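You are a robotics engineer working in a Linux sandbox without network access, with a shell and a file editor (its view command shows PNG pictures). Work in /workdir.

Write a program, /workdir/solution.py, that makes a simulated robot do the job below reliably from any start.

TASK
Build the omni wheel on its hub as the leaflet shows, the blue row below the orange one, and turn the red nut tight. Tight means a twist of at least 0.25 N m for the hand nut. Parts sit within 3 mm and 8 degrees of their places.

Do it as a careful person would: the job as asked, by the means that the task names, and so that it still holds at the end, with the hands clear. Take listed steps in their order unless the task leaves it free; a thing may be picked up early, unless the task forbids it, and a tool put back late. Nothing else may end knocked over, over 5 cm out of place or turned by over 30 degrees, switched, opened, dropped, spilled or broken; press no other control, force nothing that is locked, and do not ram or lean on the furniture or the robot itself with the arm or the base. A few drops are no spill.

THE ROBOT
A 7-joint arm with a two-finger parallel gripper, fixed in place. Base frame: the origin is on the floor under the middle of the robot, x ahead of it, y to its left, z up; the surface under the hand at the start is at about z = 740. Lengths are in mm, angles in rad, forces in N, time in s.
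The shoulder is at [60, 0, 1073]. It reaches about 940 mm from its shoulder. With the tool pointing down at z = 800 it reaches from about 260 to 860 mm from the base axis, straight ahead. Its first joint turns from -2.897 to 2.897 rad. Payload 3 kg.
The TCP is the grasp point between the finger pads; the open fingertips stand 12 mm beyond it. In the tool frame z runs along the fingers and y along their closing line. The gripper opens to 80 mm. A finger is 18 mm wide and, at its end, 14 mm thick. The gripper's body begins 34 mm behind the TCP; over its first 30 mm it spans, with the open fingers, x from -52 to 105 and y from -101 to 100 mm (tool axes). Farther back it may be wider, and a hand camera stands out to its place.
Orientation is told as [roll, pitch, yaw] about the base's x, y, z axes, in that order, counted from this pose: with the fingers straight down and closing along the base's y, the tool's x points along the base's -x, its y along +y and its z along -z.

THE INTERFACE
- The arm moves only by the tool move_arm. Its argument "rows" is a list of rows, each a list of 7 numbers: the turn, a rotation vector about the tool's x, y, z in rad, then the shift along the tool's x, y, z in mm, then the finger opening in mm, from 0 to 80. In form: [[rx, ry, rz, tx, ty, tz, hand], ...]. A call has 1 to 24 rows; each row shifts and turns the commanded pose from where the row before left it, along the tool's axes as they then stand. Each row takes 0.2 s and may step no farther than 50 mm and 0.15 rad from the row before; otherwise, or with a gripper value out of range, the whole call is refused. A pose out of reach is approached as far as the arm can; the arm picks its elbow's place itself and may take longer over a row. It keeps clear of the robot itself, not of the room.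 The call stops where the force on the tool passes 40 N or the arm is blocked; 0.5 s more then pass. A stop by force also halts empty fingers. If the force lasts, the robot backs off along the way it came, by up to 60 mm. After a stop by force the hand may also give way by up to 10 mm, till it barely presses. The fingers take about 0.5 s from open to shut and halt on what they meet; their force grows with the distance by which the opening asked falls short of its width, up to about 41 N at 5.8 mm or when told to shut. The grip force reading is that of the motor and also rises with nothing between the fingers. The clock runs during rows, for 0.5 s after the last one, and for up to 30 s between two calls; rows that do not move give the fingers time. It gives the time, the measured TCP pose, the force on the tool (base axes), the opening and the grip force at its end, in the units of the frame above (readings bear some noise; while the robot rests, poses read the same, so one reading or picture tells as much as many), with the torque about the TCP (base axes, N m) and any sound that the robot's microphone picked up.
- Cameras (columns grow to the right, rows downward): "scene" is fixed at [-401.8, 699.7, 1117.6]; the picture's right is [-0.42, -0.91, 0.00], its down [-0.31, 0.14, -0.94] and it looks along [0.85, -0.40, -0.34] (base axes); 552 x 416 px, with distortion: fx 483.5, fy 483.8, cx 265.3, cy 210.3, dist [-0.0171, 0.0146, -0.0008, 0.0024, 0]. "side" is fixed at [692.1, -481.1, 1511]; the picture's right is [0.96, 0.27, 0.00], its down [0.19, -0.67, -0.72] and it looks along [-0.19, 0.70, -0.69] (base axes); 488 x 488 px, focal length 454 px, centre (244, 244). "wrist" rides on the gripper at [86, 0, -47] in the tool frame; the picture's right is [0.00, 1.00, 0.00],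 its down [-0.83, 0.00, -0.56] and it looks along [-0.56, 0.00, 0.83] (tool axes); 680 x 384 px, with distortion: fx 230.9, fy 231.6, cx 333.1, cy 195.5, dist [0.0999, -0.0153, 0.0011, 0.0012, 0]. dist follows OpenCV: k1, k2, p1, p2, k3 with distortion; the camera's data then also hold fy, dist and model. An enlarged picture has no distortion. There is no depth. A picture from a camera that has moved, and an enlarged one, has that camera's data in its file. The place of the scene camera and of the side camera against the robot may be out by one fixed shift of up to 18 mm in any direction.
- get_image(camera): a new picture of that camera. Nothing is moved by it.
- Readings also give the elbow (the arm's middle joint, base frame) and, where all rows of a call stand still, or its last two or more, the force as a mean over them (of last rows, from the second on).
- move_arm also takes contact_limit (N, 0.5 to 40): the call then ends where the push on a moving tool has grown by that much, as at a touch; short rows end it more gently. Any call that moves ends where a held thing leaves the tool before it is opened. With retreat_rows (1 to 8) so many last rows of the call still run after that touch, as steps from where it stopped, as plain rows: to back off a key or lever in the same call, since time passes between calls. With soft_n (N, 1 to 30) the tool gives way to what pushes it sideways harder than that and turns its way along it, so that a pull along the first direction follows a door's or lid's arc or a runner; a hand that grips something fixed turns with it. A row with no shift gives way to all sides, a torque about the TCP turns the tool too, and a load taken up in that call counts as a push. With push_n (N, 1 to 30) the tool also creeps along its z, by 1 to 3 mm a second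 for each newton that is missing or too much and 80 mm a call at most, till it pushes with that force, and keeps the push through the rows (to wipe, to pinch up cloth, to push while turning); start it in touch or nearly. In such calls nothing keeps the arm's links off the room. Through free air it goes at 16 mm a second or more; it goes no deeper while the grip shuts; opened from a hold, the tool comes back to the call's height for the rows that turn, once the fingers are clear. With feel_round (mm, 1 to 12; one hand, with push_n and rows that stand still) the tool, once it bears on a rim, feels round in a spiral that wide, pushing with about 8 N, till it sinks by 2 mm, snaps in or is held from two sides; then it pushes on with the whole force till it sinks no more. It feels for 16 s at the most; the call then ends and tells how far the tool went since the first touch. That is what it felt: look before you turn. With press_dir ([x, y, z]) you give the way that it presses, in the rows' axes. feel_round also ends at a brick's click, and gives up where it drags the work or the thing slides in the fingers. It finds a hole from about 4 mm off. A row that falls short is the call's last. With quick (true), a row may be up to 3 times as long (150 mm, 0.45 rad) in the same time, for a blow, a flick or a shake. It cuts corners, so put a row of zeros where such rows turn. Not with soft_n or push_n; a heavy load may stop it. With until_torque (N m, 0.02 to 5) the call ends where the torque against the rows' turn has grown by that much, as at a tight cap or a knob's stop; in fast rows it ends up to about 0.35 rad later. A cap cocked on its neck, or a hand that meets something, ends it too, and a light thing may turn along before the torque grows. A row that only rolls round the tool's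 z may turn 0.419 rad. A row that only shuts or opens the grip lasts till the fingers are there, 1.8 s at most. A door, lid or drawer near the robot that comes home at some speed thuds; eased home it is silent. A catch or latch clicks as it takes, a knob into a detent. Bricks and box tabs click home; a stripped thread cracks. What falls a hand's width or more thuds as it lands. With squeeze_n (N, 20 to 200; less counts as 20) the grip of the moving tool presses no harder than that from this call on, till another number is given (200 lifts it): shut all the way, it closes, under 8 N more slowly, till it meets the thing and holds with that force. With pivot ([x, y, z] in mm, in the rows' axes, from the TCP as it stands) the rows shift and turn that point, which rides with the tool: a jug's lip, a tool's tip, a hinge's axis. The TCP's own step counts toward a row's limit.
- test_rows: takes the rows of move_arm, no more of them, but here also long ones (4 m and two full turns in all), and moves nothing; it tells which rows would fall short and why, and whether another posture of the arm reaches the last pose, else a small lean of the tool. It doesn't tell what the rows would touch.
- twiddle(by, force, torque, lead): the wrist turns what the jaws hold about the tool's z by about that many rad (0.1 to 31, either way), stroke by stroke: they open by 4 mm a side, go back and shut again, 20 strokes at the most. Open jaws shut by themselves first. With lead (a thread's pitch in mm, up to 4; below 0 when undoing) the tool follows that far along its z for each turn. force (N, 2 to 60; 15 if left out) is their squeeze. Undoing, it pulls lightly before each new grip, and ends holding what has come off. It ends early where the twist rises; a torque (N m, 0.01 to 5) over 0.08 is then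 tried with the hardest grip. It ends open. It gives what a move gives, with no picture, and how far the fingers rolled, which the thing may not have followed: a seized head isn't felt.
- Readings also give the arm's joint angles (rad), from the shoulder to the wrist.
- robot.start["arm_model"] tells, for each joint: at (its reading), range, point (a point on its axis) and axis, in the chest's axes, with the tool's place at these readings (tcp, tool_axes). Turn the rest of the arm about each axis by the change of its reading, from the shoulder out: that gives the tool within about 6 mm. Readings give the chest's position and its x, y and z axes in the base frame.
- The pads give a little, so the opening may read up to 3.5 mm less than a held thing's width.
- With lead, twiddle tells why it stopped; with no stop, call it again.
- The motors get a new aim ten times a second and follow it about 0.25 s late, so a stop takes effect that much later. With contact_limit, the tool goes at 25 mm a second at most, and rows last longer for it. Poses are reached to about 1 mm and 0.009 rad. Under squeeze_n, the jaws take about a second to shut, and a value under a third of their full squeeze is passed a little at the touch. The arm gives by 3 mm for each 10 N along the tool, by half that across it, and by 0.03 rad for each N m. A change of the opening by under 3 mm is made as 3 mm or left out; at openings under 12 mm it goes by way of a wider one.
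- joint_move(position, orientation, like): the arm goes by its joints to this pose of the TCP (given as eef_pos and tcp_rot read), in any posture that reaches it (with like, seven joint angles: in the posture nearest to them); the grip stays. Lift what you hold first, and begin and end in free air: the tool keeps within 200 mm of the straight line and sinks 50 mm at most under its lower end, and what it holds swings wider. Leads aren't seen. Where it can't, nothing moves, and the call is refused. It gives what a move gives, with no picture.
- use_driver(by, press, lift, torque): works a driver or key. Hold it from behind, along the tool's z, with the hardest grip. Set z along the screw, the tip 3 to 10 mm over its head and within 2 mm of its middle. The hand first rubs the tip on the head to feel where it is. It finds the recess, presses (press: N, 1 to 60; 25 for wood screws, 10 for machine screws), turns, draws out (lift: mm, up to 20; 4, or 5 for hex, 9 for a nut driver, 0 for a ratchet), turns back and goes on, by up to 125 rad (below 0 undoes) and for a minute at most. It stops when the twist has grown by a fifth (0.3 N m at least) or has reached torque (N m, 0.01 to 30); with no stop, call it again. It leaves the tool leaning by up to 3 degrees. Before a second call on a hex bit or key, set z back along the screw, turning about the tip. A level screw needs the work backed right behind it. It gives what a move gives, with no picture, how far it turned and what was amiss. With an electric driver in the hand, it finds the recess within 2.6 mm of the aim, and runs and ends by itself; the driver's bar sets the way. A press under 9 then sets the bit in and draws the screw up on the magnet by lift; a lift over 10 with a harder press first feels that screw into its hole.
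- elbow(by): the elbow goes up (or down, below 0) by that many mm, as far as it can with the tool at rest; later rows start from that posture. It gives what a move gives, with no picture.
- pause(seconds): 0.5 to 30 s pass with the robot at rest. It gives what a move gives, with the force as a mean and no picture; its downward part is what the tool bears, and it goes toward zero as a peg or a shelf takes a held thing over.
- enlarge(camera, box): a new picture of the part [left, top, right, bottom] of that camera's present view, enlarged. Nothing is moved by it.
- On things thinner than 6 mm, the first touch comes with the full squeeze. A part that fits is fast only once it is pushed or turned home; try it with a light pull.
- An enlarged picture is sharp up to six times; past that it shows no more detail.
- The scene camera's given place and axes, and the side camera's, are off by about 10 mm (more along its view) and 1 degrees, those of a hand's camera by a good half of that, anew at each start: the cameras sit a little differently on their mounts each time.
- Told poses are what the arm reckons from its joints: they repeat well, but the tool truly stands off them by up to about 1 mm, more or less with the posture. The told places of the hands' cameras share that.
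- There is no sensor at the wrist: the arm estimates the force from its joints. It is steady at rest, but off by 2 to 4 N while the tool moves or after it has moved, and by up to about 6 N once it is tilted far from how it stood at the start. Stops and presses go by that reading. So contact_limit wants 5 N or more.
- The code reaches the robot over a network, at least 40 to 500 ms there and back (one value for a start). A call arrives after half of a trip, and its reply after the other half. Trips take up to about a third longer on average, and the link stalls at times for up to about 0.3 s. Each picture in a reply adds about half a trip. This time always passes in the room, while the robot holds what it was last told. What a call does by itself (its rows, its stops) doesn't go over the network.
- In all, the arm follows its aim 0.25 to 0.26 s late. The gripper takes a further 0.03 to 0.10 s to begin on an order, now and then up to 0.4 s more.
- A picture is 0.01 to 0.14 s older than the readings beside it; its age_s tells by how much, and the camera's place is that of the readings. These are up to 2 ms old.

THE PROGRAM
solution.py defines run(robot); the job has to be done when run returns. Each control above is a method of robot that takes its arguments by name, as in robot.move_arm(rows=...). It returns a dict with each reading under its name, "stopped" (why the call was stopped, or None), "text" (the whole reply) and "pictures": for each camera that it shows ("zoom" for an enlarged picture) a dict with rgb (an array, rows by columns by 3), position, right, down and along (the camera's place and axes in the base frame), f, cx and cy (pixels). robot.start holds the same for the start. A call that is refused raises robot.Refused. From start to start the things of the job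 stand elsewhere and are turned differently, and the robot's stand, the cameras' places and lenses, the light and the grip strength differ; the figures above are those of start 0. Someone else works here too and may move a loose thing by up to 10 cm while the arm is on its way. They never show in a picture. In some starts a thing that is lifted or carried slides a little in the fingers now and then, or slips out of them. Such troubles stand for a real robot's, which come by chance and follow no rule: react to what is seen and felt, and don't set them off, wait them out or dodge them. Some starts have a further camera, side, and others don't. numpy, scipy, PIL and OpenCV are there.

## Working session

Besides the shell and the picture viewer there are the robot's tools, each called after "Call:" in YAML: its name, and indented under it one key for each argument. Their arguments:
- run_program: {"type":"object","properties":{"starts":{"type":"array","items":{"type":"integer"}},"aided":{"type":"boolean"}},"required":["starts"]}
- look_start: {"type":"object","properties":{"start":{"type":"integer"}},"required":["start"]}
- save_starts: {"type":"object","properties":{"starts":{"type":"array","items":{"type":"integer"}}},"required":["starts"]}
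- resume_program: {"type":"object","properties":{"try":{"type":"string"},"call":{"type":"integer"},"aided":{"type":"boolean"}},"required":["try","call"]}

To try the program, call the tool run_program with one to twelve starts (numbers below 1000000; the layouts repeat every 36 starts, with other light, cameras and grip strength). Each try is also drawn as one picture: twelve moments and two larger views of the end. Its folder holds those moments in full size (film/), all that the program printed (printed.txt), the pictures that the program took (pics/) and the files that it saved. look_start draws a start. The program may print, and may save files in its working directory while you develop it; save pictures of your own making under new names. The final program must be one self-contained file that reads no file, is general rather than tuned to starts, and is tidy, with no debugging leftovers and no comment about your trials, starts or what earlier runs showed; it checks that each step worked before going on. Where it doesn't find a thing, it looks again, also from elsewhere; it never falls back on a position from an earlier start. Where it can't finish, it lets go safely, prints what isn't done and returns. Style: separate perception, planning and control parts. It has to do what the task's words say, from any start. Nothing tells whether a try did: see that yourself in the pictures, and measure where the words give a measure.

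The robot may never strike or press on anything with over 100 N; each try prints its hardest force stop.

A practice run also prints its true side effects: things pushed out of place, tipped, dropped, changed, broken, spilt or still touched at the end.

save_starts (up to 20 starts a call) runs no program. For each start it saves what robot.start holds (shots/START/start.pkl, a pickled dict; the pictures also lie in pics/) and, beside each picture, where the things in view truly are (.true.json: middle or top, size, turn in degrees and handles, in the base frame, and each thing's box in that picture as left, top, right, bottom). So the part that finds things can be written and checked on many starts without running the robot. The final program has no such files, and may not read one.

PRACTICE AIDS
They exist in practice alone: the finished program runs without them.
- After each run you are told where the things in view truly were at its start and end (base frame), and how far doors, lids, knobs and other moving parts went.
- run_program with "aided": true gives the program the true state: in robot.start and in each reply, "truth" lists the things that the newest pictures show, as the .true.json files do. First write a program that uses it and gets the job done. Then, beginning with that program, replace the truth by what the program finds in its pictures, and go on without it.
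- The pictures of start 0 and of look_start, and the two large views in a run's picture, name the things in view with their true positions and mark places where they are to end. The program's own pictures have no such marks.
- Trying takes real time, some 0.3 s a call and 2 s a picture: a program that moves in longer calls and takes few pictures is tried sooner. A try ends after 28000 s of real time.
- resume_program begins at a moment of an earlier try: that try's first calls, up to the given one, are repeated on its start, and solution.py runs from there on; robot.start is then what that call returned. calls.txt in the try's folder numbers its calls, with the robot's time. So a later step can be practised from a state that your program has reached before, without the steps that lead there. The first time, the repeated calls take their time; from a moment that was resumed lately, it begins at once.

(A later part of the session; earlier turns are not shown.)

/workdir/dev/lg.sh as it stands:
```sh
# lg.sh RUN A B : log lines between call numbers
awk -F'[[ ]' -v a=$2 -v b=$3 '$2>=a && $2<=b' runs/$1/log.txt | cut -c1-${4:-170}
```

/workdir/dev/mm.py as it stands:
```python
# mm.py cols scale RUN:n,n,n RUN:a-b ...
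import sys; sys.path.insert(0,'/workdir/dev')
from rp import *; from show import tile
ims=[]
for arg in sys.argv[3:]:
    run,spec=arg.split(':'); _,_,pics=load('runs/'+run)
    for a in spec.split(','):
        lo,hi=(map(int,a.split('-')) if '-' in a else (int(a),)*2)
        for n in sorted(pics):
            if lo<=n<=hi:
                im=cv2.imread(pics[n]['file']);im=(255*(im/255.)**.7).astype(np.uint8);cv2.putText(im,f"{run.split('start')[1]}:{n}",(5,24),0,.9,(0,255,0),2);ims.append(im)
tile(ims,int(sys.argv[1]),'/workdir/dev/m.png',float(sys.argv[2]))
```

```bash
cd /workdir && cat dev/src/5_job.py
```

```text
# ======================================================================================
# The job
# ======================================================================================

UNSOLVABLE = ValueError, QhullError, cv2.error  # what geometry raises where a view shows too little


def surround(thing, margin):
    """Points round a thing, to frame a picture of it."""
    offsets = margin * np.vstack([np.eye(3), -np.eye(3)])
    return np.vstack([thing.cloud() + offset for offset in offsets])


class Bench:
    """Finds things on the bench, picks them up and lays them down."""

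    def __init__(self, arm):
        self.arm, self.scene = arm, Scene()
        self.held = None    # the thing in the fingers, in the tool's frame
        self.grasp = None
        self.last_place = {}    # by shape: where to begin a search
        self.setbacks = []      # places where a pick came to nothing

    # ---- Getting about ----

    def way_to(self, goal, opening=None):
        """A clear way that the arm can follow, or None."""
        load = self.held and self.held.cloud()
        route = plan_route(self.scene, self.arm.aim, goal, opening or self.arm.gap, load)
        return route if route and self.arm.can_follow(route) else None

    def go_to_first(self, options, pose_of=lambda option: option, opening_of=lambda option: None):
        """Goes to the pose of the first option that can be reached, and gives that option."""
        for again, some in enumerate(itertools.tee(itertools.islice(options, 12))):
            if again or self.arm.is_contorted:
                self.unwind()
            for option in some:
                route = self.way_to(pose_of(option), opening_of(option))
                if route:
                    self.arm.opening = opening_of(option) or self.arm.opening
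                    self.arm.move(*route)
                    return option
        raise Mishap("there is no clear way")

    def unwind(self):
        """Goes back to the plain posture by the joints, after rising as far as that needs."""
        arm, load = self.arm, self.held and self.held.cloud()
        for _ in range(5):
            angles = arm.reading["joint angles"]
            path = plan_unwinding(self.scene, arm.robot.start, angles, arm.gap, load)
            if path is not None:
                return arm.swing(path)
            higher = arm.aim.raised(45)
            if self.way_to(higher) is None:
                break
            arm.move(higher)

    def go_and_face(self, point, distance, like=None):
        looks = plan_looks(self.scene, self.arm.camera.mount, point, distance, like or self.arm.aim)
        self.go_to_first(looks, opening_of=lambda _: 80.0)

    def observe(self, point, distance=230.0, like=None):
        """Looks at the point and brings the scene up to date."""
        self.go_and_face(point, distance, like)
        view = self.arm.look()
        update_scene(self.scene, view)
        return view

    # ---- Taking stock ----

    def survey(self):
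        """Finds the fixtures and the loose parts, and calibrates the camera on the way."""
        scene, views = self.scene, self.overlook()
        plates = plates_in(views, scene)
        plate, sightings, more = self.calibrate_on(plates, 230, 70)
        scene.table = self.feel_table(plate)
        calibrate(self.arm.camera, sightings, scene.table)
        views = refreshed(views + more)
        scene.leaflet = find_leaflet(views, scene.table, 4.0) or scene.leaflet
        scene.base = spot_base(views, scene) or scene.base
        scene.rack = spot_rack(views, scene)
        self.find_hub()
        for view in views:
            update_scene(scene, view, 750.0)
        for thing in [scene.base, scene.rack, *scene.loose]:
            if thing is not None and (thing.shape is not ROLLER or thing.quality > 0.92):
                scene.landmarks += list(thing.cloud()[::5])

    def overlook(self):
        """Finds the leaflet and the hub's base from over all that stands there. Gives the views."""
        arm, scene, views = self.arm, self.scene, []
        arm.camera.error, scene.leaflet = Pose(), None
        for bearings in ((-0.7, 0.0, 0.7, 1.4), (1.05, 0.35, -0.35, -1.05)):
            poses = survey_poses(scene.table, bearings)
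            for pose in poses[::-1] if bearing(arm.aim.p) > 0.35 else poses:
                arm.move(*sweep(arm.aim, pose))
                views.append(arm.look())
            plates = plates_in(views, scene)
            if plates:
                arm.camera.table_colour = table_colour(views, plates)
                views += self.calibrate_on(plates, 420, 340)[2]
                scene.leaflet = find_leaflet(refreshed(views), scene.table, 7.0)
                scene.base = spot_base(views, scene)
            if scene.leaflet and scene.base:
                break
        if scene.base is None:
            raise Mishap("the hub and its plates aren't in sight")
        return views

    def calibrate_on(self, plates, high, low):
        """Measures the camera's mount on a plate. Gives that, its sightings and the wide views."""
        arm, scene = self.arm, self.scene
        plate, poses = plan_calibration(scene, plates, high, low)
        views, closeups = [], []
        for pose in poses:
            self.go_to_first([pose])
            if pose.p[2] > scene.table + 200:
                views.append(arm.look())
                plate = min(spot_plates(views[-1], scene, plate.shape.shade) or [plate],
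                            key=lambda rough, near=plate: flat_distance(rough.pose.p, near.pose.p))
            closeups.append((plate, arm.zoom(surround(plate, 20))))
        sightings = sight_plate(closeups) if closeups else []
        if len(sightings) < 4:
            raise Mishap("the camera couldn't be calibrated")
        plate = calibrate(arm.camera, sightings, scene.table)
        if max(np.linalg.norm(thing.pose.p - plate.pose.p) for thing in sightings) > 3:
            raise Mishap("the plate moved while the camera was calibrated on it")
        return plate, sightings, views

    def feel_table(self, plate):
        """The table's height, by a touch on the plate that lies on it."""
        arm, reach = self.arm, plate.shape.height + 12
        arm.opening = 28.0
        arm.move(Pose(plate.pose.p + (reach + 14) * UP, arm.aim.R))
        felt = arm.press(8.0)
        table = arm.pose.p[2] - reach
        arm.move(arm.aim.raised(40))
        if not felt or abs(table - self.scene.table) > 6:
            raise Mishap("the plate wasn't felt where it was seen")
        return table

    def find_hub(self):
        """Measures the hub from straight above, till two views agree."""
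        scene, found = self.scene, []
        for turn in (0.0, 1.2, 0.6, -0.6, 1.8):
            scene.hub = Thing(HUB, scene.base.pose.raised(FLANGE_HEIGHT))
            flange = scene.hub.pose.p
            self.go_and_face(flange, 230, leaning(flange, bearing(flange) + turn, 0.42))
            if not found:
                view = self.arm.look()
                scene.base = spot_base([view], scene) or scene.base
            hub = locate_hub(scene.base, self.arm.zoom(surround(scene.hub, 10)))
            for other in found:
                turned = wrap(other.pose.yaw - hub.pose.yaw, SECTOR)
                if (flat_distance(hub.pose.p, other.pose.p) < 1.5 and abs(turned) < 1.5 * DEG
                        and min(hub.quality, other.quality) > 0.5):
                    middle = (hub.pose.p + other.pose.p) / 2
                    hub.pose = Pose.level(*middle, hub.pose.yaw + turned / 2)
                    scene.hub, scene.base.pose.p[:2] = hub, hub.pose.p[:2]
                    return update_scene(scene, view)
            found.append(hub)
        raise Mishap("the hub couldn't be measured")

    def lying(self, shape):
        return [thing for thing in self.scene.loose if thing.shape is shape]

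    def search(self, is_done, near):
        """Looks over the table from close by, beginning at near, until is_done says so."""
        for point, like in plan_search(self.scene, near):
            if is_done():
                break
            try:
                self.observe(point, 270.0, like)
            except Mishap:
                self.back_off()
        return is_done()

    # ---- Picking up and laying down ----

    def pick(self, thing):
        """Looks at the thing twice on the way in, grasps and lifts it; False if it is gone."""
        arm, scene, shape = self.arm, self.scene, thing.shape
        self.last_place[shape] = thing.pose.p
        self.setbacks.append(thing.pose.p)
        first = next(plan_grasps(scene, thing, arm.aim), None)
        overview = self.observe(thing.pose.p, like=first and thing.pose @ first.hand)
        if thing not in scene.loose or thing.shape is not shape:
            return False
        for _ in range(3):
            grasp = self.go_to_first(plan_grasps(scene, thing, arm.aim),
                                     lambda g: (thing.pose @ g.hand).along(z=-APPROACH),
                                     lambda g: g.opening)
            if not self.measure(thing, [overview, arm.zoom(surround(thing, 10))]):
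                self.observe(thing.pose.p, 270.0)
                return False
            room = Room(scene, thing)
            lift = plan_lift(scene, room, thing)
            if lift and np.isfinite(grasp_cost(room, thing, grasp, lift)):
                break
        else:
            raise Mishap("there is no room for the fingers")
        tool = thing.pose @ grasp.hand
        arm.settle(tool.along(z=-28))
        if arm.feel(tool) > 2.5:
            raise Mishap("the fingers met something")
        arm.fingers(0)
        if not grasp.fits(arm.gap):
            arm.fingers(grasp.opening)
            raise Mishap("the fingers didn't get hold of the part")
        scene.loose.remove(thing)
        self.grasp, self.held = grasp, Thing(shape, gripped(thing, grasp, arm.pose))
        arm.move(*(Pose(arm.aim.p + shift, arm.aim.R) for shift in lift), step=16.0)
        self.check_grip()
        self.setbacks.pop()
        return True

    def measure(self, thing, views):
        """Fits the thing to the views. If it isn't there, strikes it out and gives False."""
        scene = self.scene
        views = [facing(view, scene, thing.pose.p) for view in views]
        found = first_good((locate(thing, some, scene) for some in (views, views[-1:])), 0.45)
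        if found.quality < 0.45 or np.linalg.norm(found.pose.p - thing.pose.p) > 12:
            scene.loose.remove(thing)
            return False
        thing.become(found)
        return True

    def check_grip(self):
        if not self.grasp.fits(self.arm.gap):
            raise Mishap(f"the grip isn't right (gap {self.arm.gap:.1f} mm)")

    def look_at_held(self, also=()):
        """Measures where the thing sits in the fingers. Gives the view, which shows also too."""
        self.check_grip()
        points = self.arm.pose.apply(surround(self.held, 4))
        view = self.arm.zoom(np.vstack([points, *also]))
        found = locate_held(self.held, view)
        if found.quality < 0.35:
            raise Mishap("the part can't be made out in the fingers")
        self.held = replace(found, pose=in_hand(found.shape, found.pose))
        return view

    def carried(self):
        """The held thing in the base frame."""
        return Thing(self.held.shape, self.arm.pose @ self.held.pose)

    def release(self, spare):
        """Opens the fingers by a little, and draws them back along the tool."""
        arm, thing = self.arm, self.carried()
        arm.fingers(arm.gap + spare)
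        self.held = self.grasp = None
        arm.move(arm.aim.along(z=-APPROACH), step=15.0)
        return thing

    def set_down(self):
        """Lays the held thing on a free spot, and looks where it has come to lie."""
        arm, scene = self.arm, self.scene
        for _ in range(3):
            tool = self.go_to_first(plan_set_downs(scene, self.held, arm.aim, arm.gap + 12),
                                    lambda pose: pose.raised(35))
            self.check_grip()
            short = arm.feel(tool.raised(0.5), 10.0)
            self.check_grip()
            if short < 7:
                break
            scene.taken.append((tool @ self.held.pose).p)
            arm.move(tool.raised(50))
        thing = self.release(12.0)
        self.last_place[thing.shape] = thing.pose.p
        scene.loose.append(replace(thing, quality=0.9, view=None))
        self.observe(thing.pose.p)

    def back_off(self):
        """After a mishap: lets go of nothing, but gets the hand up into free air."""
        arm = self.arm
        if self.held:
            arm.fingers(0)
        if self.held and arm.gap < 8:
            self.last_place[self.held.shape] = standing(arm.pose, self.scene.table).p
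            self.held = self.grasp = None
        rise = self.scene.table + 130 - arm.aim.p[2]
        if rise > 0:
            clear = arm.aim.raised(25) if self.held else arm.aim.along(z=-25)
            arm.follow([clear, at_ease(clear.raised(max(0, rise - 25)))], 15.0)

    def recover(self):
        """Gets the hand clear and empty, and looks again where the mishap was."""
        place = standing(self.arm.pose, self.scene.table).p
        for _ in range(3):
            try:
                self.back_off()
                if self.held:
                    self.grasp = replace(self.grasp, width=self.arm.gap, final=False)
                    self.set_down()
                return self.observe(place, 270.0)
            except Mishap as mishap:
                print(f"Trying again: {mishap}.")
        if self.held:
            raise GiveUp("there is nowhere to lay the part down")

    def promising(self, shape):
        """The things of this shape that haven't failed twice, the nearest to the hub first."""
        hub = self.scene.hub.pose.p
        return sorted((thing for thing in self.lying(shape) if sum(
            flat_distance(thing.pose.p, place) < 20 for place in self.setbacks) < 2),
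            key=lambda thing: flat_distance(thing.pose.p, hub))

    def fetch(self, shape):
        """Gets a thing of this shape into a final grasp, by way of a free spot if need be."""
        scene = self.scene
        for _ in range(6):
            near = self.last_place.get(shape, scene.base.pose.p)
            if not self.search(lambda: self.promising(shape), near):
                self.setbacks.clear()
            things = self.promising(shape)
            if not things:
                raise GiveUp("the part can't be found")
            if self.pick(next((t for t in things if is_handy(scene, t, self.arm.aim)), things[0])):
                if self.grasp.final:
                    return
                self.set_down()
        raise Mishap("the part can't be got into the right grip")

    def let_go(self):
        """Ends with the hand empty, if it can be emptied safely, and clear of everything."""
        for step in [self.recover] * bool(self.held) + [self.back_off]:
< truncated lines 329-354 >
...e(tries):
            try:
                return step(*arguments)
            except (Mishap, *UNSOLVABLE) as mishap:
                print(f"Trying again: {mishap}.")
                self.bench.recover()
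        raise GiveUp("it went wrong too often")

    def take_stock(self):
        bench, scene = self.bench, self.scene
        for attempt in range(4, 0, -1):
            try:
                bench.survey()
                break
            except (Mishap, *UNSOLVABLE) as mishap:
                if attempt == 1:
                    raise
                print(f"Trying again: {mishap}.")
                bench.back_off()
        for plate in [thing for thing in scene.loose if thing.shape.radius > 50]:
            if plate.range > 300:
                bench.observe(plate.pose.p)

    def has_all_parts(self):
        return len(self.bench.lying(ROLLER)) >= 12 and all(
            self.bench.lying(shape) for shape in (NUT, *CARRIER.values(), *COVER.values()))

    def clear_hub(self):
        """Moves away what the wheel would be in the way of. The nearest rollers go first anyway."""
        scene, hub = self.scene, self.scene.hub.pose.p
        for _ in range(10):
            self.bench.search(self.has_all_parts, standing(scene.hub.pose, scene.table).p)
            near = sorted((thing for thing in scene.loose if thing.shape is not CARRIER["blue"]
                           and flat_distance(thing.pose.p, hub) < 170 + thing.shape.radius),
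                          key=lambda thing: flat_distance(thing.pose.p, hub))
            early = [thing for thing in near if thing.shape is ROLLER][:5]
            for covered in near:
                wheel = wheel_room(scene, 23.0 if covered in early else 45.0)
                if not is_handy(scene, covered, self.arm.aim, [wheel]) and any(
                        plan_grasps(scene, covered, self.arm.aim)):
                    break
            else:
                return
            if self.bench.pick(covered):
                self.bench.set_down()

    # ---- Plates ----

    def stack_top(self):
        """The pose of the hub at the height where the next part lies."""
        heights = [plate.shape.height for plate in self.plates]
        return self.scene.hub.pose.raised(sum(heights) + ROW_GAP * (len(heights) > 1))

    def place_for(self, shape):
        """A plate's pose on the hub. A cover must lie as its carrier does, to pass the rollers."""
        top = self.stack_top()
        yaw = top.yaw - shape.hole_phase
        if shape in COVER.values():
            yaw += wrap(self.plates[-1].pose.yaw - yaw, SECTOR)
        return Pose.level(*top.p, yaw)

    def hover(self, place):
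        """Brings the held part just over the hub's top. Gives the pose it is to take on the hub."""
        bench = self.bench
        bench.look_at_held()
        rise = self.scene.hub.pose.p[2] + SHAFT_LENGTH + 6 - place.p[2]
        place = bench.go_to_first(plan_threadings(self.scene, place, bench.held, self.arm.aim),
                                  lambda pose: (pose @ bench.held.pose.inv()).raised(rise + 14))
        bench.look_at_held()
        self.arm.settle((place @ bench.held.pose.inv()).raised(rise))
        return place

    def thread(self, shape, rim, depth=None):
        """Lets a plate or the nut down the hub, past the rim at this height over the flange.

        It goes down to depth below the rim, or as far as the hand can follow. Gives its place.
        """
        bench, arm, flange = self.bench, self.arm, self.scene.hub.pose.p[2]
        bench.fetch(shape)
        place = self.hover(self.place_for(shape))
        for _ in range(2):
            over = standing(place, flange + rim + 5) @ bench.held.pose.inv()
            goal = place if depth is None else standing(place, flange + rim - depth)
            tool = lowest_over_hub(self.scene, goal @ bench.held.pose.inv())
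            if arm.feel(over, 12.0) < 3:
                arm.settle(over, leeway=0.25)
                arm.feel(tool, 12.0)
            bench.check_grip()
            if arm.pose.p[2] > tool.p[2] + 3:
                arm.feel_round(2.5, 10.0)
                bench.check_grip()
            if arm.pose.p[2] < tool.p[2] + 3:
                bench.release(9.0)
                return place
            arm.move(standing(arm.aim, flange + SHAFT_LENGTH + 35), step=10.0)
            place = self.hover(place)
        raise Mishap("the part doesn't go down the hub")

    def sight_on_hub(self, shape, place):
        """The part as it sits on the hub, or None; and its views, from aslant and from above."""
        scene, top, views = self.scene, self.stack_top().p, []
        room = Thing(shape, place)
        frame = np.vstack([surround(room, 20), room.cloud() + 25 * UP])
        scene.mounted.append(room)
        try:
            for turn, pitch in ((1.2, 0.0), (0.3, 0.42)):
                self.bench.go_and_face(top, 200.0, leaning(top, bearing(top) + turn, pitch))
                views.append(self.arm.zoom(frame))
        finally:
            scene.mounted.remove(room)
        rollers = solids_of(self.row.values()) if shape in CARRIER.values() else []
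        found = locate_on_hub(shape, place, [view.without(rollers) for view in views], scene)
        return found if found.quality > 0.4 and found.pose.p[2] > place.p[2] - 4 else None, views

    def see_home(self, shape, place):
        """Like sight_on_hub, but presses a plate down that has stuck on the hexagon."""
        for force in (10.0, 25.0, None):
            plate, views = self.sight_on_hub(shape, place)
            if (plate is None or is_home(plate, place) or not force
                    or plate.pose.p[2] > self.scene.hub.pose.p[2] + HEX_LENGTH - 3):
                return plate, views
            self.press_home(Thing(shape, place), force)

    def mount_plate(self, shape):
        """Puts the plate on the hub, unless it has fallen onto it, and sees it home."""
        place = self.place_for(shape)
        plate = None if self.bench.lying(shape) else self.see_home(shape, place)[0]
        if plate is None:
            place = self.thread(shape, HEX_LENGTH)
            plate = self.see_home(shape, place)[0]
        if plate is None:
            raise Mishap("the plate isn't on the hub")
        if not is_home(plate, place):
            self.scene.loose.append(plate)
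            raise Mishap("the plate is caught on the hub")
        plate.pose = Pose.level(*plate.pose.p, plate.pose.yaw)
        self.scene.mounted.append(plate)
        self.plates.append(plate)
        self.row = {}

    def press_home(self, plate, force):
        """Pushes on the plate's core with the fingertips, one on each side of the hub."""
        arm, top = self.arm, plate.pose.p + plate.shape.height * UP
        tool = lowest_over_hub(self.scene, leaning(top + 11 * UP, bearing(top) + np.pi / 4))
        self.bench.go_to_first([standing(tool, self.scene.hub.pose.p[2] + SHAFT_LENGTH + 25)],
                               opening_of=lambda _: 35.0)
        arm.feel(tool, force)
        arm.move(tool.raised(APPROACH))

    # ---- Rollers ----

    def bare_carrier(self, view, roller=None):
        """The view without what stands on the top carrier."""
        return view.without(self.scene.hub.solids()[:2] + solids_of([*self.row.values(), roller]))

    def remeasure(self, view):
        """Follows the top carrier, which has some play on the hub."""
        carrier = self.plates[-1]
        found = fit_pose(carrier.shape, carrier.pose, [view], (1, 1, 0.5, 0.002, 0.002, 0.04))
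        if found.quality < 0.45:
            raise Mishap("the carrier has moved")
        carrier.pose = found.pose

    def lower_roller(self, slot, shift):
        """Lowers the held roller, shifted along its axle, till its pins enter their slots.

        Gives False if its barrel has met a spoke instead, which tips the carrier.
        """
        bench, arm, carrier = self.bench, self.arm, self.plates[-1]
        seat = roller_seat(carrier, slot)
        turn = bench.go_to_first(plan_seatings(self.scene, seat, bench.held, arm.aim),
                                 lambda turn: (seat @ turn @ bench.held.pose.inv()).raised(25))
        frame = surround(Thing(ROLLER, seat), 22)
        view = bench.look_at_held([frame])
        self.remeasure(self.bare_carrier(view, bench.carried()))
        seat = roller_seat(carrier, slot)
        # A pin on a slot's outer edge tips the slot toward itself, so err to that side.
        tool = (seat.along(y=-0.3) @ turn @ bench.held.pose.inv()).along(x=shift)
        arm.settle(tool.raised(14), leeway=0.5)
        arm.settle(tool.raised(6.5), leeway=0.6)
        bench.check_grip()
        if is_pushed_down(carrier, seat.p, self.bare_carrier(arm.zoom(frame), bench.carried())):
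            arm.move(arm.aim.raised(20), step=7.0)
            return False
        arm.feel(tool.raised(3.0), 15.0)
        bench.check_grip()
        return True

    def mount_roller(self, slot):
        bench, scene = self.bench, self.scene
        bench.fetch(ROLLER)
        bench.look_at_held()
        if not any(self.lower_roller(slot, shift) for shift in (0.2, 1.3, -0.9, 0.2)):
            raise Mishap("the roller doesn't go into its slots")
        roller = bench.release(8.0)
        view = self.bare_carrier(self.arm.zoom(surround(roller, 22)), roller)
        self.remeasure(view)
        if not holds_pins(self.plates[-1], slot, view):
            raise Mishap("the roller isn't in its slots")
        roller.pose = roller_seat(self.plates[-1], slot)
        self.row[slot] = roller
        scene.mounted.append(roller)

    def check_row(self):
        """Sees the carrier home, and which of its seats hold a roller. Gives the views."""
        scene, carrier = self.scene, self.plates[-1]
        place = standing(carrier.pose, self.stack_top().p[2] - carrier.shape.height)
        found, views = self.see_home(carrier.shape, place)
        if found is None or not is_home(found, place):
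            raise Mishap("the carrier doesn't lie in its place")
        carrier.pose = Pose.level(*found.pose.p, found.pose.yaw)
        del scene.mounted[scene.mounted.index(carrier) + 1:]
        self.row = {slot: Thing(ROLLER, roller_seat(carrier, slot)) for slot in range(6)
                    if is_seated(carrier, slot, views[-1])}
        scene.mounted += self.row.values()
        return views

    def inspect_row(self):
        """Takes off the wheel any roller that isn't known to be seated."""
        for _ in range(4):
            views = self.check_row()[::-1]
            free = [roller_seat(self.plates[-1], slot) for slot in range(6) if slot not in self.row]
            strays = spot_strays(views, self.scene, self.stack_top().p[2], free)
            for thing in self.bench.lying(ROLLER):
                if any(np.linalg.norm(thing.pose.p - other.pose.p) < 20
                       for other in [*strays, *self.row.values()]):
                    self.scene.loose.remove(thing)
            self.scene.loose += strays
            on_top = [thing for thing in strays if thing.pose.p[2] > self.scene.hub.pose.p[2] - 8]
            if not on_top:
                return
            if self.bench.pick(max(on_top, key=lambda thing: thing.pose.p[2])):
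                self.bench.set_down()
        raise Mishap("a roller lies amiss on the wheel")

    def fill_row(self):
        if self.unsure:
            self.inspect_row()
        self.unsure = True
        for slot in range(6):
            if slot not in self.row:
                self.mount_roller(slot)
        self.inspect_row()
        if len(self.row) < 6:
            raise Mishap("a roller has left its slots")

    def mount_row(self):
        self.unsure = False
        self.retry(self.fill_row, tries=12)

    # ---- The nut ----

    def straddle_nut(self, nut):
        """Puts the open fingers round the nut, each between two of its lobes. Gives that pose."""
        top = self.stack_top().p + (NUT.height + 0.5) * UP
        yaw = bearing(top) + np.pi / 4
        tool = leaning(top, yaw + wrap(nut.pose.yaw + NUT.period / 2 - yaw, NUT.period))
        self.bench.go_to_first([tool.raised(APPROACH)], opening_of=lambda _: 62.0)
        if self.arm.feel(tool) > 2.5:
            raise Mishap("the fingers met something")
        self.arm.settle(tool, leeway=0.4)
        return tool

    def run_down(self, nut):
        """Spins the nut till it bears on the wheel."""
        arm, tool = self.arm, self.straddle_nut(nut)
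        for _ in range(3):
            if arm.spin(4.2 * np.pi, 0.3):
                break
            arm.settle(leaning(tool.p, arm.aim.yaw + np.pi), leeway=0.5)
        arm.move(arm.aim.raised(APPROACH), step=15.0)

    def tighten(self, nut):
        """Turns the nut with the full grip to twice the least twist. Gives whether it did."""
        arm = self.arm
        self.straddle_nut(nut)
        arm.fingers(0)
        idle = arm.torque
        tight = any(arm.twist(0.23, 2 * TIGHT) or arm.torque - idle > 1.8 * TIGHT for _ in range(4))
        arm.fingers(62.0)
        arm.move(arm.aim.raised(APPROACH), step=15.0)
        return tight

    def see_nut(self):
        nut = self.sight_on_hub(NUT, self.stack_top())[0]
        if nut is None:
            raise Mishap("the nut isn't on the hub")
        return nut

    def mount_nut(self):
        if self.bench.lying(NUT) or self.sight_on_hub(NUT, self.stack_top())[0] is None:
            self.thread(NUT, SHAFT_LENGTH, depth=12.5)
        self.run_down(self.see_nut())
        nut = self.see_nut()
        if nut.pose.p[2] > self.stack_top().p[2] + 2.0:
            raise Mishap("the nut isn't down on the wheel")
        if not self.tighten(nut):
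            raise Mishap("the nut doesn't get tight")

    def steps(self):
        def plate(shape):
            return lambda: self.retry(self.mount_plate, shape)

        return [("finding the parts", self.take_stock),
                ("making room round the hub", lambda: self.retry(self.clear_hub)),
                ("the blue carrier", plate(CARRIER["blue"])),
                ("the blue row's rollers", self.mount_row),
                ("the blue cover", plate(COVER["blue"])),
                ("the orange carrier", plate(CARRIER["orange"])),
                ("the orange row's rollers", self.mount_row),
                ("the orange cover", plate(COVER["orange"])),
                ("the red nut", lambda: self.retry(self.mount_nut))]


def run(robot):
    bench = Bench(Arm(robot))
    steps = Assembly(bench).steps()
    for done, (name, step) in enumerate(steps):
        try:
            step()
        except (GiveUp, Mishap, robot.Refused, *UNSOLVABLE) as reason:
            print(f"Stopped at {name}: {reason}.")
            print("Not done: " + ", ".join(name for name, _ in steps[done:]) + ".")
            break
    else:
        print("The wheel is built and its nut is tight.")
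    bench.let_go()
```

```bash
cd /workdir && cat dev/src/3_planning.py
```

```text
# ======================================================================================
# Planning: where the hand can be, how it grasps and places, and the ways in between
# ======================================================================================

APPROACH = 45.0     # how far behind a grasp the hand stops for a last look
ROLLER_GAP = 20.0   # what the finger gap reads on a roller
EYE = 86.0, 0.0, -47.0  # about where the camera is, in the tool's frame


def box_skin(low, high, spacing):
    axes = [np.linspace(a, b, int(np.ceil((b - a) / spacing)) + 1) for a, b in zip(low, high)]
    grid = np.stack(np.meshgrid(*axes), -1).reshape(-1, 3)
    return grid[(np.isclose(grid, low) | np.isclose(grid, high)).any(1)]


@functools.lru_cache(maxsize=None)
def finger_skin(opening):
    return np.vstack([box_skin(low, high, 3.5 if high[2] > 0 else 6.0)
                      for low, high in finger_boxes(opening)])


HAND_SKIN = np.vstack([box_skin((-22, -102, -50), (22, 102, -34), 8),      # palm
                       box_skin((-32, -102, -105), (32, 102, -50), 16),
                       box_skin((55, -25, -80), (105, 25, -34), 10),       # camera
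                       box_skin((-52, -30, -105), (-32, 30, -34), 12),
                       box_skin((-45, -45, -150), (90, 45, -105), 25)])


@dataclass
class Posture:
    """The arm behind a pose of the tool, with its elbow up."""
    stretch: float      # from the shoulder to the wrist
    bend: float         # of the wrist
    twist: float        # of the last joint, from the middle of its range
    spine: np.ndarray   # points along the wrist and the forearm

    @classmethod
    def behind(cls, tool):
        x, y, z = tool.R.T
        flange = tool.p - WRIST_BACK * z - SHOULDER
        outward = unit(flange * [1, 1, 0])
        side = unit(outward - (outward @ z) * z)
        wrist = flange - WRIST_OFFSET * side
        stretch = np.linalg.norm(wrist)
        cosine = (UPPER_ARM ** 2 + stretch ** 2 - FOREARM ** 2) / (2 * UPPER_ARM * stretch)
        rise = np.arctan2(wrist[2], wrist @ outward) + np.arccos(np.clip(cosine, -1, 1))
        elbow = UPPER_ARM * (np.cos(rise) * outward + np.sin(rise) * UP)
        bend = (np.arctan2((wrist - elbow) @ outward, elbow[2] - wrist[2]) - 0.21
                - np.arctan2(z @ outward, -z[2]))
        spine = np.vstack([flange + 60 * z, flange, np.linspace(wrist, elbow, 9)]) + SHOULDER
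        return cls(stretch, bend, wrap(np.arctan2(-side @ y, -side @ x) - np.pi / 4), spine)

    @property
    def strain(self):
        """0 where the arm is at ease, 1 at a limit, and infinite past it."""
        ease = min((718 - self.stretch) / 25, (self.stretch - 170) / 50,
                   (2.78 - abs(self.twist)) / 0.4, (self.bend + 0.62) / 0.2)
        straight = 0.3 * float(ramp(self.bend, 0.3, 0.0))   # a straight wrist may flip over
        return max(straight, 1 - ease) if ease >= 0 else np.inf


def strain(tool):
    return Posture.behind(tool).strain


class Room:
    """What the hand must keep clear of."""

    def __init__(self, scene, without=None, extra=()):
        things = [scene.rack, scene.base, scene.hub, *scene.loose, *scene.mounted]
        self.solids = solids_of(thing for thing in things if thing is not without) + list(extra)
        self.solids += [scene.leaflet] * (scene.leaflet is not None)
        self.lows = np.reshape([solid.low for solid in self.solids], (-1, 3))
        self.highs = np.reshape([solid.high for solid in self.solids], (-1, 3))
        self.table = scene.table

    def clearance(self, points, enough):
        """The points' least distance from all but the table, or enough if it is more."""
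        low, high = points.min(0) - enough, points.max(0) + enough
        least = enough
        for i in np.flatnonzero(((self.lows < high) & (self.highs > low)).all(1)):
            near = ((points > self.lows[i] - enough) & (points < self.highs[i] + enough)).all(1)
            if near.any():
                least = min(least, self.solids[i].distance(points[near]))
        return least

    def hides(self, eye, point):
        """From 0 to 1, how much is in the way of a look from eye at a small thing at point."""
        line = point + unit(eye - point) * np.arange(25, 160, 8)[:, None]
        return float(ramp(self.clearance(line, 12.0), 12.0, 0.0))

    def slack(self, tool, opening, load=None, enough=3.0):
        """The room to spare round the fingers, the hand, the arm and the load (tool's frame)."""
        fingers, hand = tool.apply(finger_skin(round(opening))), tool.apply(HAND_SKIN)
        if min(fingers[:, 2].min() - 1.2, hand[:, 2].min() - 2.5) < self.table:
            return -1.0
        least = self.clearance(fingers, enough)
        if least > 0:
            least = min(least, self.clearance(hand, enough + 3) - 3,
                        self.clearance(Posture.behind(tool).spine, enough + 70) - 70)
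        if load is not None:
            least = min(least, self.clearance(tool.apply(load), enough))
        return least


def wheel_room(scene, height=45.0):
    """The room that the wheel will take when it is built up to this height over the flange."""
    return Solid(scene.hub.pose.apply(extrude(regular(16, PLATE_RADIUS + 4), 0, height)))


def cheapest_first(options, extra_cost):
    """Yields the options, given as sorted (cost, option), by their cost with extra_cost added."""
    waiting = []
    for order, (cost, option) in enumerate(options):
        while waiting and waiting[0][0] <= cost:
            yield heapq.heappop(waiting)[2]
        total = cost + extra_cost(option)
        if np.isfinite(total):
            heapq.heappush(waiting, (total, order, option))
    while waiting:
        yield heapq.heappop(waiting)[2]


def by_cost(options):
    return sorted(options, key=lambda pair: pair[0])


def tightness(slack):
    return np.inf if slack < 0.4 else 2.0 * (3.0 - min(slack, 3.0)) ** 2


def turning(tool, present):
    """A small cost for the turn that the wrist has to make."""
    return 0.1 * abs(Posture.behind(tool).twist - Posture.behind(present).twist)


# ---- Grasps ----

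@dataclass
class Grasp:
    """A way to hold a shape. Only a final grasp can mount it; the others bring it out to one."""
    hand: Pose          # the tool in the shape's frame
    opening: float      # on the way in
    width: float        # what the fingers close on
    final: bool
    swings: bool = False    # whether the shutting fingers turn it across their line

    def fits(self, gap):
        """Whether the shut fingers can have the thing between them as planned, at this gap."""
        if self.final:
            return self.width - 5 < gap < self.width + 1.5
        return 9.0 < gap < self.width + 8


def leaning(centre, yaw, pitch=0.0, roll=0.0):
    return Pose(centre, rot("z", yaw) @ rot("x", roll) @ rot("y", pitch) @ FINGERS_DOWN)


def roller_grasps():
    """Across the barrel, from pin to pin, or on the barrel's ends above the pins; in degrees."""
    kinds = [(0, skew, (21.6 + 18 * np.sin(abs(skew) * DEG)) / np.cos(skew * DEG))
             for skew in both_ways(0, 10, 20, 30)]
    kinds += [(90, skew, 50.0) for skew in both_ways(0, 8, 16, 22)]
    depths = (6, 0, 0), (3.5, 0, 0.5), (8.5, 0, 2), (6, 4, 2), (6, -4, 2)
    pitches, rolls = both_ways(0, 10, 20, 30, 38, 45), both_ways(0, 8, 15, 22)
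    choices = itertools.product(kinds, (0, 180), pitches, rolls, depths, (12, 5))
    for (turn, skew, width), flip, pitch, roll, (back, aside, depth_cost), spare in choices:
        final = turn == 0 and skew == 0 and abs(pitch) <= 10 and aside == 0
        cost = (0 if final else 8) + abs(pitch) / 8 + abs(roll) / (3 if turn else 7) + depth_cost
        cost += (skew / (9 if turn else 12)) ** 2 + (spare < 10)
        hand = leaning((0, 0, 0), (turn + skew + flip) * DEG, pitch * DEG, roll * DEG)
        toward_tips = abs(hand.R[0, 2]) * ROLLER.radius if turn else 0.0   # how far one pin lies
        if back + toward_tips < 9:
            hand, swings = hand.along(x=aside, z=-back), skew != 0 and turn == 0
            yield cost + toward_tips, Grasp(hand, width + spare, width, final, swings)
    for turn, roll, spare in itertools.product((90, 270), both_ways(0, 2), (10, 5)):
        hand = leaning(15.8 * UP, turn * DEG, 0.0, roll * DEG)
        yield 10 + abs(roll) / 4 + (spare < 10), Grasp(hand, 37.8 + spare, 37.8, False)


def plate_grasps(shape):
    """Across the core, or across the neck of a spoke."""
    for k, pitch in itertools.product(range(6), both_ways(0, 8, 15, 22, 30)):
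        yaw, lean = (k + 0.5) * SECTOR, abs(pitch) * DEG
        height = 12 * np.cos(lean) + 9 * np.sin(lean) + (2.5 if shape.height < 10 else 4.0)
        if abs(pitch) <= 22:
            final = abs(pitch) <= 8
            hand = leaning(height * UP, yaw, pitch * DEG)
            yield (0 if final else 8) + abs(pitch) / 4, Grasp(hand, 74.0, CORE_WIDTH, final)
        for flip in (0, np.pi):
            hand = leaning(rot("z", yaw) @ [NECK_RADIUS, 0, height], yaw + flip, pitch * DEG)
            yield 13 + abs(pitch) / 4, Grasp(hand, NECK_WIDTH + 10, NECK_WIDTH, False)


def nut_grasps():
    for k, pitch, spare in itertools.product(range(12), both_ways(0, 10, 20, 30, 40), (14, 6)):
        hand = leaning(6 * UP, (k + 0.5) * np.pi / 6, pitch * DEG).along(z=-9.5 - abs(pitch) / 8)
        cost = (8 if pitch else 0) + abs(pitch) / 6 + (spare < 10)
        yield cost, Grasp(hand, 43.0 + spare, 42.5, pitch == 0)


@functools.lru_cache(maxsize=None)
def grasps_of(shape):
    return by_cost(roller_grasps() if shape is ROLLER else
                   nut_grasps() if shape is NUT else plate_grasps(shape))


def plan_lift(scene, room, thing):
    """Shifts that bring the thing up, straight or out from under the wheel; None if caught."""
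    cloud, outward = thing.cloud(), unit((thing.pose.p - scene.hub.pose.p) * [1, 1, 0])
    for out in (0, 10, 20, 35, 50):
        shifts = [2 * UP + part * out * outward for part in (0.5, 1) if out]
        shifts += [up * UP + out * outward for up in (15, 30, APPROACH)]
        if room.clearance(np.vstack([cloud + shift for shift in shifts]), 1.0) > -2.5:
            return shifts
    return None


def grasp_cost(room, thing, grasp, lift):
    """What reach and room add to a grasp's cost: on the way in, shut, and lifting."""
    tool = thing.pose @ grasp.hand
    cost, slack = 4 * strain(tool), 3.0
    way_in = ((tool.along(z=-back), grasp.opening) for back in (0, 12, 28, APPROACH))
    way_out = ((Pose(tool.p + shift, tool.R), grasp.width) for shift in (0, *lift))
    for pose, opening in itertools.chain(way_in, way_out):
        if np.isinf(cost + tightness(slack)):
            return np.inf
        slack = min(slack, room.slack(pose, opening))
    return max(cost, 4 * strain(tool.along(z=-APPROACH))) + tightness(slack)


def plan_grasps(scene, thing, present, extra=(), final_only=False):
    """The grasps that the thing can be picked up with, best first."""
    room = Room(scene, thing, extra)
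    lift = plan_lift(scene, room, thing)
    railed = scene.in_rack(thing.pose.p)
    options = ((cost, grasp) for cost, grasp in grasps_of(thing.shape)
               if lift and (grasp.final or not final_only) and not (railed and grasp.swings))

    def extra_cost(grasp):
        tool = thing.pose @ grasp.hand
        hidden = room.hides(tool.along(z=-APPROACH).apply(EYE), thing.pose.p)
        return grasp_cost(room, thing, grasp, lift) + turning(tool, present) + 4 * hidden

    return cheapest_first(options, extra_cost)


def is_handy(scene, thing, present, extra=()):
    """Whether the thing can be picked up with a final grasp."""
    return next(plan_grasps(scene, thing, present, extra, final_only=True), None) is not None


# ---- Places ----

def plan_set_downs(scene, held, present, opening):
    """Poses of the tool that lay the held thing (tool's frame) on a free spot of the table."""
    fingers = held.pose.inv().apply(finger_skin(round(opening)))
    in_hand = held.pose.along(z=min(0.0, fingers[:, 2].min() + held.shape.rest - 1.0))
    shape, wheel = held.shape, [wheel_room(scene)]
    room, hull = Room(scene, extra=wheel), ConvexHull(np.array(scene.landmarks)[:, :2])
    spots = np.mgrid[tuple(slice(a, b, 20.0) for a, b in zip(hull.min_bound, hull.max_bound))]
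    options = []
    for spot in spots.reshape(2, -1).T:
        inside = -(hull.equations @ [*spot, 1]).max()
        if inside < 0.6 * shape.radius + 10 or not 330 < flat_distance(spot, SHOULDER) < 720:
            continue
        free = room.clearance(at_height([spot] * 2, scene.table + 4) + [[0, 0, 0], [0, 0, 35]],
                              shape.radius + 50) - shape.radius
        taken = any(flat_distance(spot, other) < 2.5 * shape.radius for other in scene.taken)
        if free > 8 and not taken:
            cost = flat_distance(spot, present.p) / 100 + (50 - free) / 6 + max(0, 80 - inside) / 20
            options += [(cost, Pose.level(*spot, scene.table + shape.rest, yaw))
                        for yaw in np.arange(8) * np.pi / 4]

    def extra_cost(pose):
        tool = pose @ in_hand.inv()
        cost = 4 * max(strain(tool), strain(tool.raised(APPROACH))) + turning(tool, present)
        if np.isfinite(cost):
            cost += tightness(min(room.slack(tool.raised(up), opening) for up in (2, 30)))
        if np.isfinite(cost) and not is_handy(scene, Thing(shape, pose), tool, wheel):
            cost += 10
        return cost

    return (pose @ in_hand.inv() for pose in cheapest_first(by_cost(options), extra_cost))


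def plan_seatings(scene, seat, held, present):
    """Turns of the held roller in its seat: leaning outward lets the palm pass the hub's top."""
    room = Room(scene)

    def extra_cost(turn):
        tool = seat @ turn @ held.pose.inv()
        poses = tool, tool.raised(12), tool.raised(25), tool.along(z=-20), tool.along(z=-APPROACH)
        slack = min(room.slack(pose, ROLLER_GAP + 8) for pose in poses)
        return 4 * strain(tool) + tightness(slack) + turning(tool, present)

    options = [(lean / 20, Pose(R=rot("x", lean * DEG) @ rot("z", flip)))
               for lean in (0, 6, 12, 17, 20, 24, 28) for flip in (0, np.pi)]
    return cheapest_first(options, extra_cost)


def plan_threadings(scene, place, held, present):
    """The poses, one for each way round, in which the held plate or nut goes on the hub."""
    room = Room(scene)
    top = scene.hub.pose.p[2] + SHAFT_LENGTH + 10 - place.p[2]

    def extra_cost(pose):
        tool = (pose @ held.pose.inv()).raised(top)
        return 4 * strain(tool) + turning(tool, present) + tightness(room.slack(tool, 70))

    turns = np.arange(0, 2 * np.pi - 0.01, held.shape.period)
    return cheapest_first([(0, place.turned("z", turn)) for turn in turns], extra_cost)


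def lowest_over_hub(scene, tool):
    """The pose, raised as far as the palm needs to stay off the hub's top."""
    thread = scene.hub.solids()[1]
    while thread.distance(tool.apply(HAND_SKIN)) < 1.0:
        tool = tool.raised(0.5)
    return tool


# ---- Looks and ways ----

def at_ease(tool):
    """The pose, moved in or out till the arm is neither folded nor stretched."""
    outward = unit((tool.p - SHOULDER) * [1, 1, 0])
    for _ in range(40):
        arm = Posture.behind(tool)
        step = -5 if arm.stretch > 705 else 5 if arm.stretch < 215 or arm.bend < -0.5 else 0
        if step == 0:
            break
        tool = Pose(tool.p + step * outward, tool.R)
    return tool


def bearing(point):
    return float(np.arctan2(point[1] - SHOULDER[1], point[0] - SHOULDER[0]))


def looking_at(mount, point, axes, distance):
    """The tool's pose that shows the point a little above the picture's middle, off the fingers."""
    sight = axes @ mount.R @ [0, -np.sin(0.17), np.cos(0.17)]
    return Pose(point - distance * sight - axes @ mount.p, axes)


def plan_looks(scene, mount, point, distance, like):
    """Poses that show the point from this distance, with the tool turned as nearly as like is."""
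    room = Room(scene)
    options = [like.R] + [leaning(point, bearing(point) + turn * np.pi / 4, pitch).R
                          for turn in range(-2, 5) for pitch in (0, 0.4, -0.3)]
    options = by_cost([(np.linalg.norm(to_rotvec(axes @ like.R.T)),
                        looking_at(mount, point, axes, distance)) for axes in options])

    def extra_cost(tool):
        eased = at_ease(tool)
        if np.isinf(strain(eased)) or room.slack(eased, 80, enough=16) <= 15:
            return np.inf
        is_low = point[2] < scene.table + FLANGE_HEIGHT - 5
        hidden = room.hides(eased.apply(mount.p), point) if is_low else 0.0
        return flat_distance(tool.p, eased.p) / 60 + 2 * strain(eased) + 3 * hidden

    return map(at_ease, cheapest_first(options, extra_cost))


def survey_poses(table, bearings):
    """High over the bench and above all that stands on it."""
    return [leaning(SHOULDER * [1, 1, 0] + rot("z", angle) @ [430, 0, table + 410], angle, 0.25)
            for angle in bearings]


def plan_calibration(scene, plates, high, low):
    """A plate that stands free, and upright poses over it: at two heights, each way round."""
    def preference(plate):
        return abs(flat_distance(plate.pose.p, SHOULDER) - 480) - 300 * plate.quality

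    room, turns = Room(scene), ((-0.7, 2.3), (0.0, 3.0), (-1.4, 1.6), (0.0, 1.8), (-1.0, 0.8))
    for plate, (first, second) in itertools.product(sorted(plates, key=preference), turns):
        spot = standing(plate.pose, scene.table).p
        poses = [leaning(spot + height * UP, bearing(spot) + turn)
                 for height, turn in ((high, first), (high, second), (low, second), (low, first))]
        if all(strain(pose) < 0.5 and room.slack(pose, 80, enough=25) > 20
               for pose in poses + [poses[-1].raised(-40)]):
            return plate, poses
    return None, []


def plan_search(scene, near):
    """Points to look at, with the tool's lean for each: all over the table and round the hub."""
    hull = ConvexHull(np.array(scene.landmarks)[:, :2])
    hub = standing(scene.hub.pose, scene.table).p
    points = [SHOULDER * [1, 1, 0] + rot("z", angle) @ [radius, 0, scene.table]
              for radius in (330, 560, 790) for angle in np.arange(-1.6, 2.2, 240 / radius)]
    looks = [(p, leaning(p, bearing(p), 0.3)) for p in points
             if (hull.equations @ [p[0], p[1], 1]).max() < 140]
    under_wheel = -0.3 if scene.mounted else 0.0
    for yaw in bearing(hub) + np.arange(-2, 4) * SECTOR:
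        looks.append((hub + rot("z", yaw) @ [-50, 0, 0], leaning(hub, yaw, under_wheel)))
    for corner in scene.rack.pose.apply(at_height(rectangle(50, 50), 0.0)) if scene.rack else ():
        looks.append((corner, leaning(corner, bearing(corner), 0.3)))
    looks.sort(key=lambda look: flat_distance(look[0], near))
    return [(near, leaning(near, bearing(near), 0.3))] + looks


def between(a, b, step, turn):
    """Poses on the straight way from a to b, no more than step and turn apart; b is the last."""
    vector = to_rotvec(a.R.T @ b.R)
    count = int(np.ceil(max(1, np.linalg.norm(b.p - a.p) / step, np.linalg.norm(vector) / turn)))
    return [Pose(a.p + (b.p - a.p) * t, a.R @ from_rotvec(vector * t))
            for t in np.arange(1, count + 1) / count]


def sweep(a, b):
    """Waypoints from a to b that keep the arm at ease and the last joint within its range."""
    twists = [Posture.behind(pose).twist for pose in (a, b)]
    leans = [rot("z", -bearing(pose.p) - twist) @ pose.R for pose, twist in zip((a, b), twists)]
    turn = bearing(b.p) + twists[1] - bearing(a.p) - twists[0]
    count = int(np.ceil(max(1, np.linalg.norm(b.p - a.p) / 140, abs(turn) / 0.55)))
    change = to_rotvec(leans[0].T @ leans[1])
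    poses = []
    for t in np.arange(1, count) / count:
        p = a.p + (b.p - a.p) * t
        yaw = bearing(p) + twists[0] + (twists[1] - twists[0]) * t
        poses.append(at_ease(Pose(p, rot("z", yaw) @ leans[0] @ from_rotvec(change * t))))
    return poses + [b]


def tool_by_joints(start, angles):
    """The tool's pose at these joint angles, by the robot's own model of its arm."""
    model = start["arm_model"]
    pose = Pose(start["chest position"], np.transpose(start["chest axes"]))
    for angle, at, point, axis in zip(angles, model["at"], model["point"], model["axis"]):
        turn = from_rotvec(unit(np.array(axis)) * (angle - at))
        pose = pose @ Pose(point - turn @ point, turn)
    return pose @ Pose(model["tcp"], np.transpose(model["tool_axes"]))


def plan_unwinding(scene, start, angles, opening, load):
    """Joint angles that lead to the plain posture high over the bench; None if blocked."""
    room, here = Room(scene), tool_by_joints(start, angles)
    twist = np.clip(angles[4] + angles[6], -2.8, 1.3)
    for aside, shoulder, elbow in itertools.product((0, 0.4, -0.4), (-0.3, -0.7), (2.3, 2.0, 2.6)):
        plain = [bearing(here.p) + aside, shoulder, 0, elbow, 0, np.pi - shoulder - elbow, twist]
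        path = np.linspace(angles, plain, 31)
        tools = [tool_by_joints(start, q) for q in path[1:]]
        if all(tool.p[2] > here.p[2] - 30 and room.slack(tool, opening, load, 15.0) > 14
               for tool in tools):
            return path[6::6]
    return None


def plan_route(scene, start, goal, opening, load=None):
    """Waypoints from start to goal: up, across as low as is clear, and down; None if blocked."""
    room = Room(scene)
    slack = functools.partial(room.slack, opening=opening, load=load, enough=15.0)
    at_ends = min(slack(start), slack(goal), 3.0) - 1.0
    heights = 0, 75, 105, 135, 170, 220, 280, 350, 420
    for wanted, height in itertools.product((14.0, 5.0), heights):
        a, b = (pose if pose.p[2] >= scene.table + height else
                at_ease(pose.raised(scene.table + height - pose.p[2])) for pose in (start, goal))
        across = sweep(a, b)
        crossing = [pose for c, d in zip([a] + across, across) for pose in between(c, d, 20, 0.15)]
        upright_parts = between(start, a, 15, 1) + between(b, goal, 15, 1)
        high_enough = min(a.p[2], b.p[2]) > scene.table + 50
        if high_enough and all(slack(pose) > wanted for pose in crossing) and all(
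                slack(pose) > at_ends for pose in upright_parts):
            return [a] * (a is not start) + across + [goal] * (b is not goal)
    return None
```

```bash
cd /workdir && sh dev/lg.sh 029_start326 615 665 200 | cut -c1-220; ls runs/029_start326/pics | awk -F_ '$1>=615 && $1<=660' | tr '\n' ' '
```

```text
[617 773s]  measured nut [726.3 159.1 741.3] yaw 16.7 tilt 0.1 q 0.85
[619 777s]   feel short 0.9 [725.7 159.6 756.3] [0.2, -0.5, 1.4]
[621 780s]  picked final=True gap 42.3 open 57 tilt 0 hand [ 0.   0.  15.5] yaw -135
[622 780s]   held [-0.4 -0.  14.9] moved [-0.4 -0.   0.1] turn [-0.  -0.6 -0.1] q 0.54
[624 783s]   stop: stopped in row 8: the held thing left the tool; the commanded pose is now the measured one [520.3, 362.1, 857.3] [1.2, -0.7, -0.1] 0.0
[624 783s] Trying again: a move was cut short (stopped in row 8: the held thing left the tool; the commanded pose is now the measured one).
[637 796s] UNWIND [0.794, -0.3, -0.023, 2.302, -0.009, 1.138, -0.747]
[637 796s] Trying again: there is no clear way.
[648 808s] UNWIND [0.749, -0.3, 0.019, 2.3, 0.005, 1.141, -0.784]
[648 808s] Trying again: there is no clear way.
617_zoom.json 617_zoom.png 629_wrist.json 629_wrist.png 632_wrist.json 632_wrist.png 636_zoom.json 636_zoom.png 641_zoom.json 641_zoom.png 644_zoom.json 644_zoom.png 656_zoom.json 656_zoom.png 659_zoom.json 659_zoom.png 
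```

```bash
cd /workdir && sh dev/lg.sh 029_start326 648 900 200 | cut -c1-200 | head -30; python dev/mm.py 3 0.8 029_start326:629,632,636,641,644,656; cat runs/029_start326/printed.txt | tail -12
```

```text
[648 808s] UNWIND [0.749, -0.3, 0.019, 2.3, 0.005, 1.141, -0.784]
[648 808s] Trying again: there is no clear way.
[733 919s] UNWIND [0.757, -0.304, 0.014, 2.304, 0.003, 1.134, -0.681]
[733 919s] Trying again: there is no clear way.
[744 931s] UNWIND [0.77, -0.3, 0.005, 2.3, -0.003, 1.14, -0.789]
[744 931s] Trying again: there is no clear way.
[829 1039s] UNWIND [0.759, -0.302, 0.012, 2.3, 0.002, 1.14, -0.677]
[829 1039s] Trying again: there is no clear way.
[840 1051s] UNWIND [0.77, -0.304, 0.003, 2.306, 0.002, 1.138, -0.791]
[840 1051s] Trying again: there is no clear way.
 short (stopped in row 8: the held thing left the tool; the commanded pose is now the measured one).
[637 796s] Trying again: there is no clear way.
[648 808s] Trying again: there is no clear way.
[733 919s] Trying again: there is no clear way.
[744 931s] Trying again: there is no clear way.
[829 1039s] Trying again: there is no clear way.
[840 1051s] Trying again: there is no clear way.
[925 1162s] Trying again: there is no clear way.
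[928 1164s] Stopped at the red nut: it went wrong too often.
```

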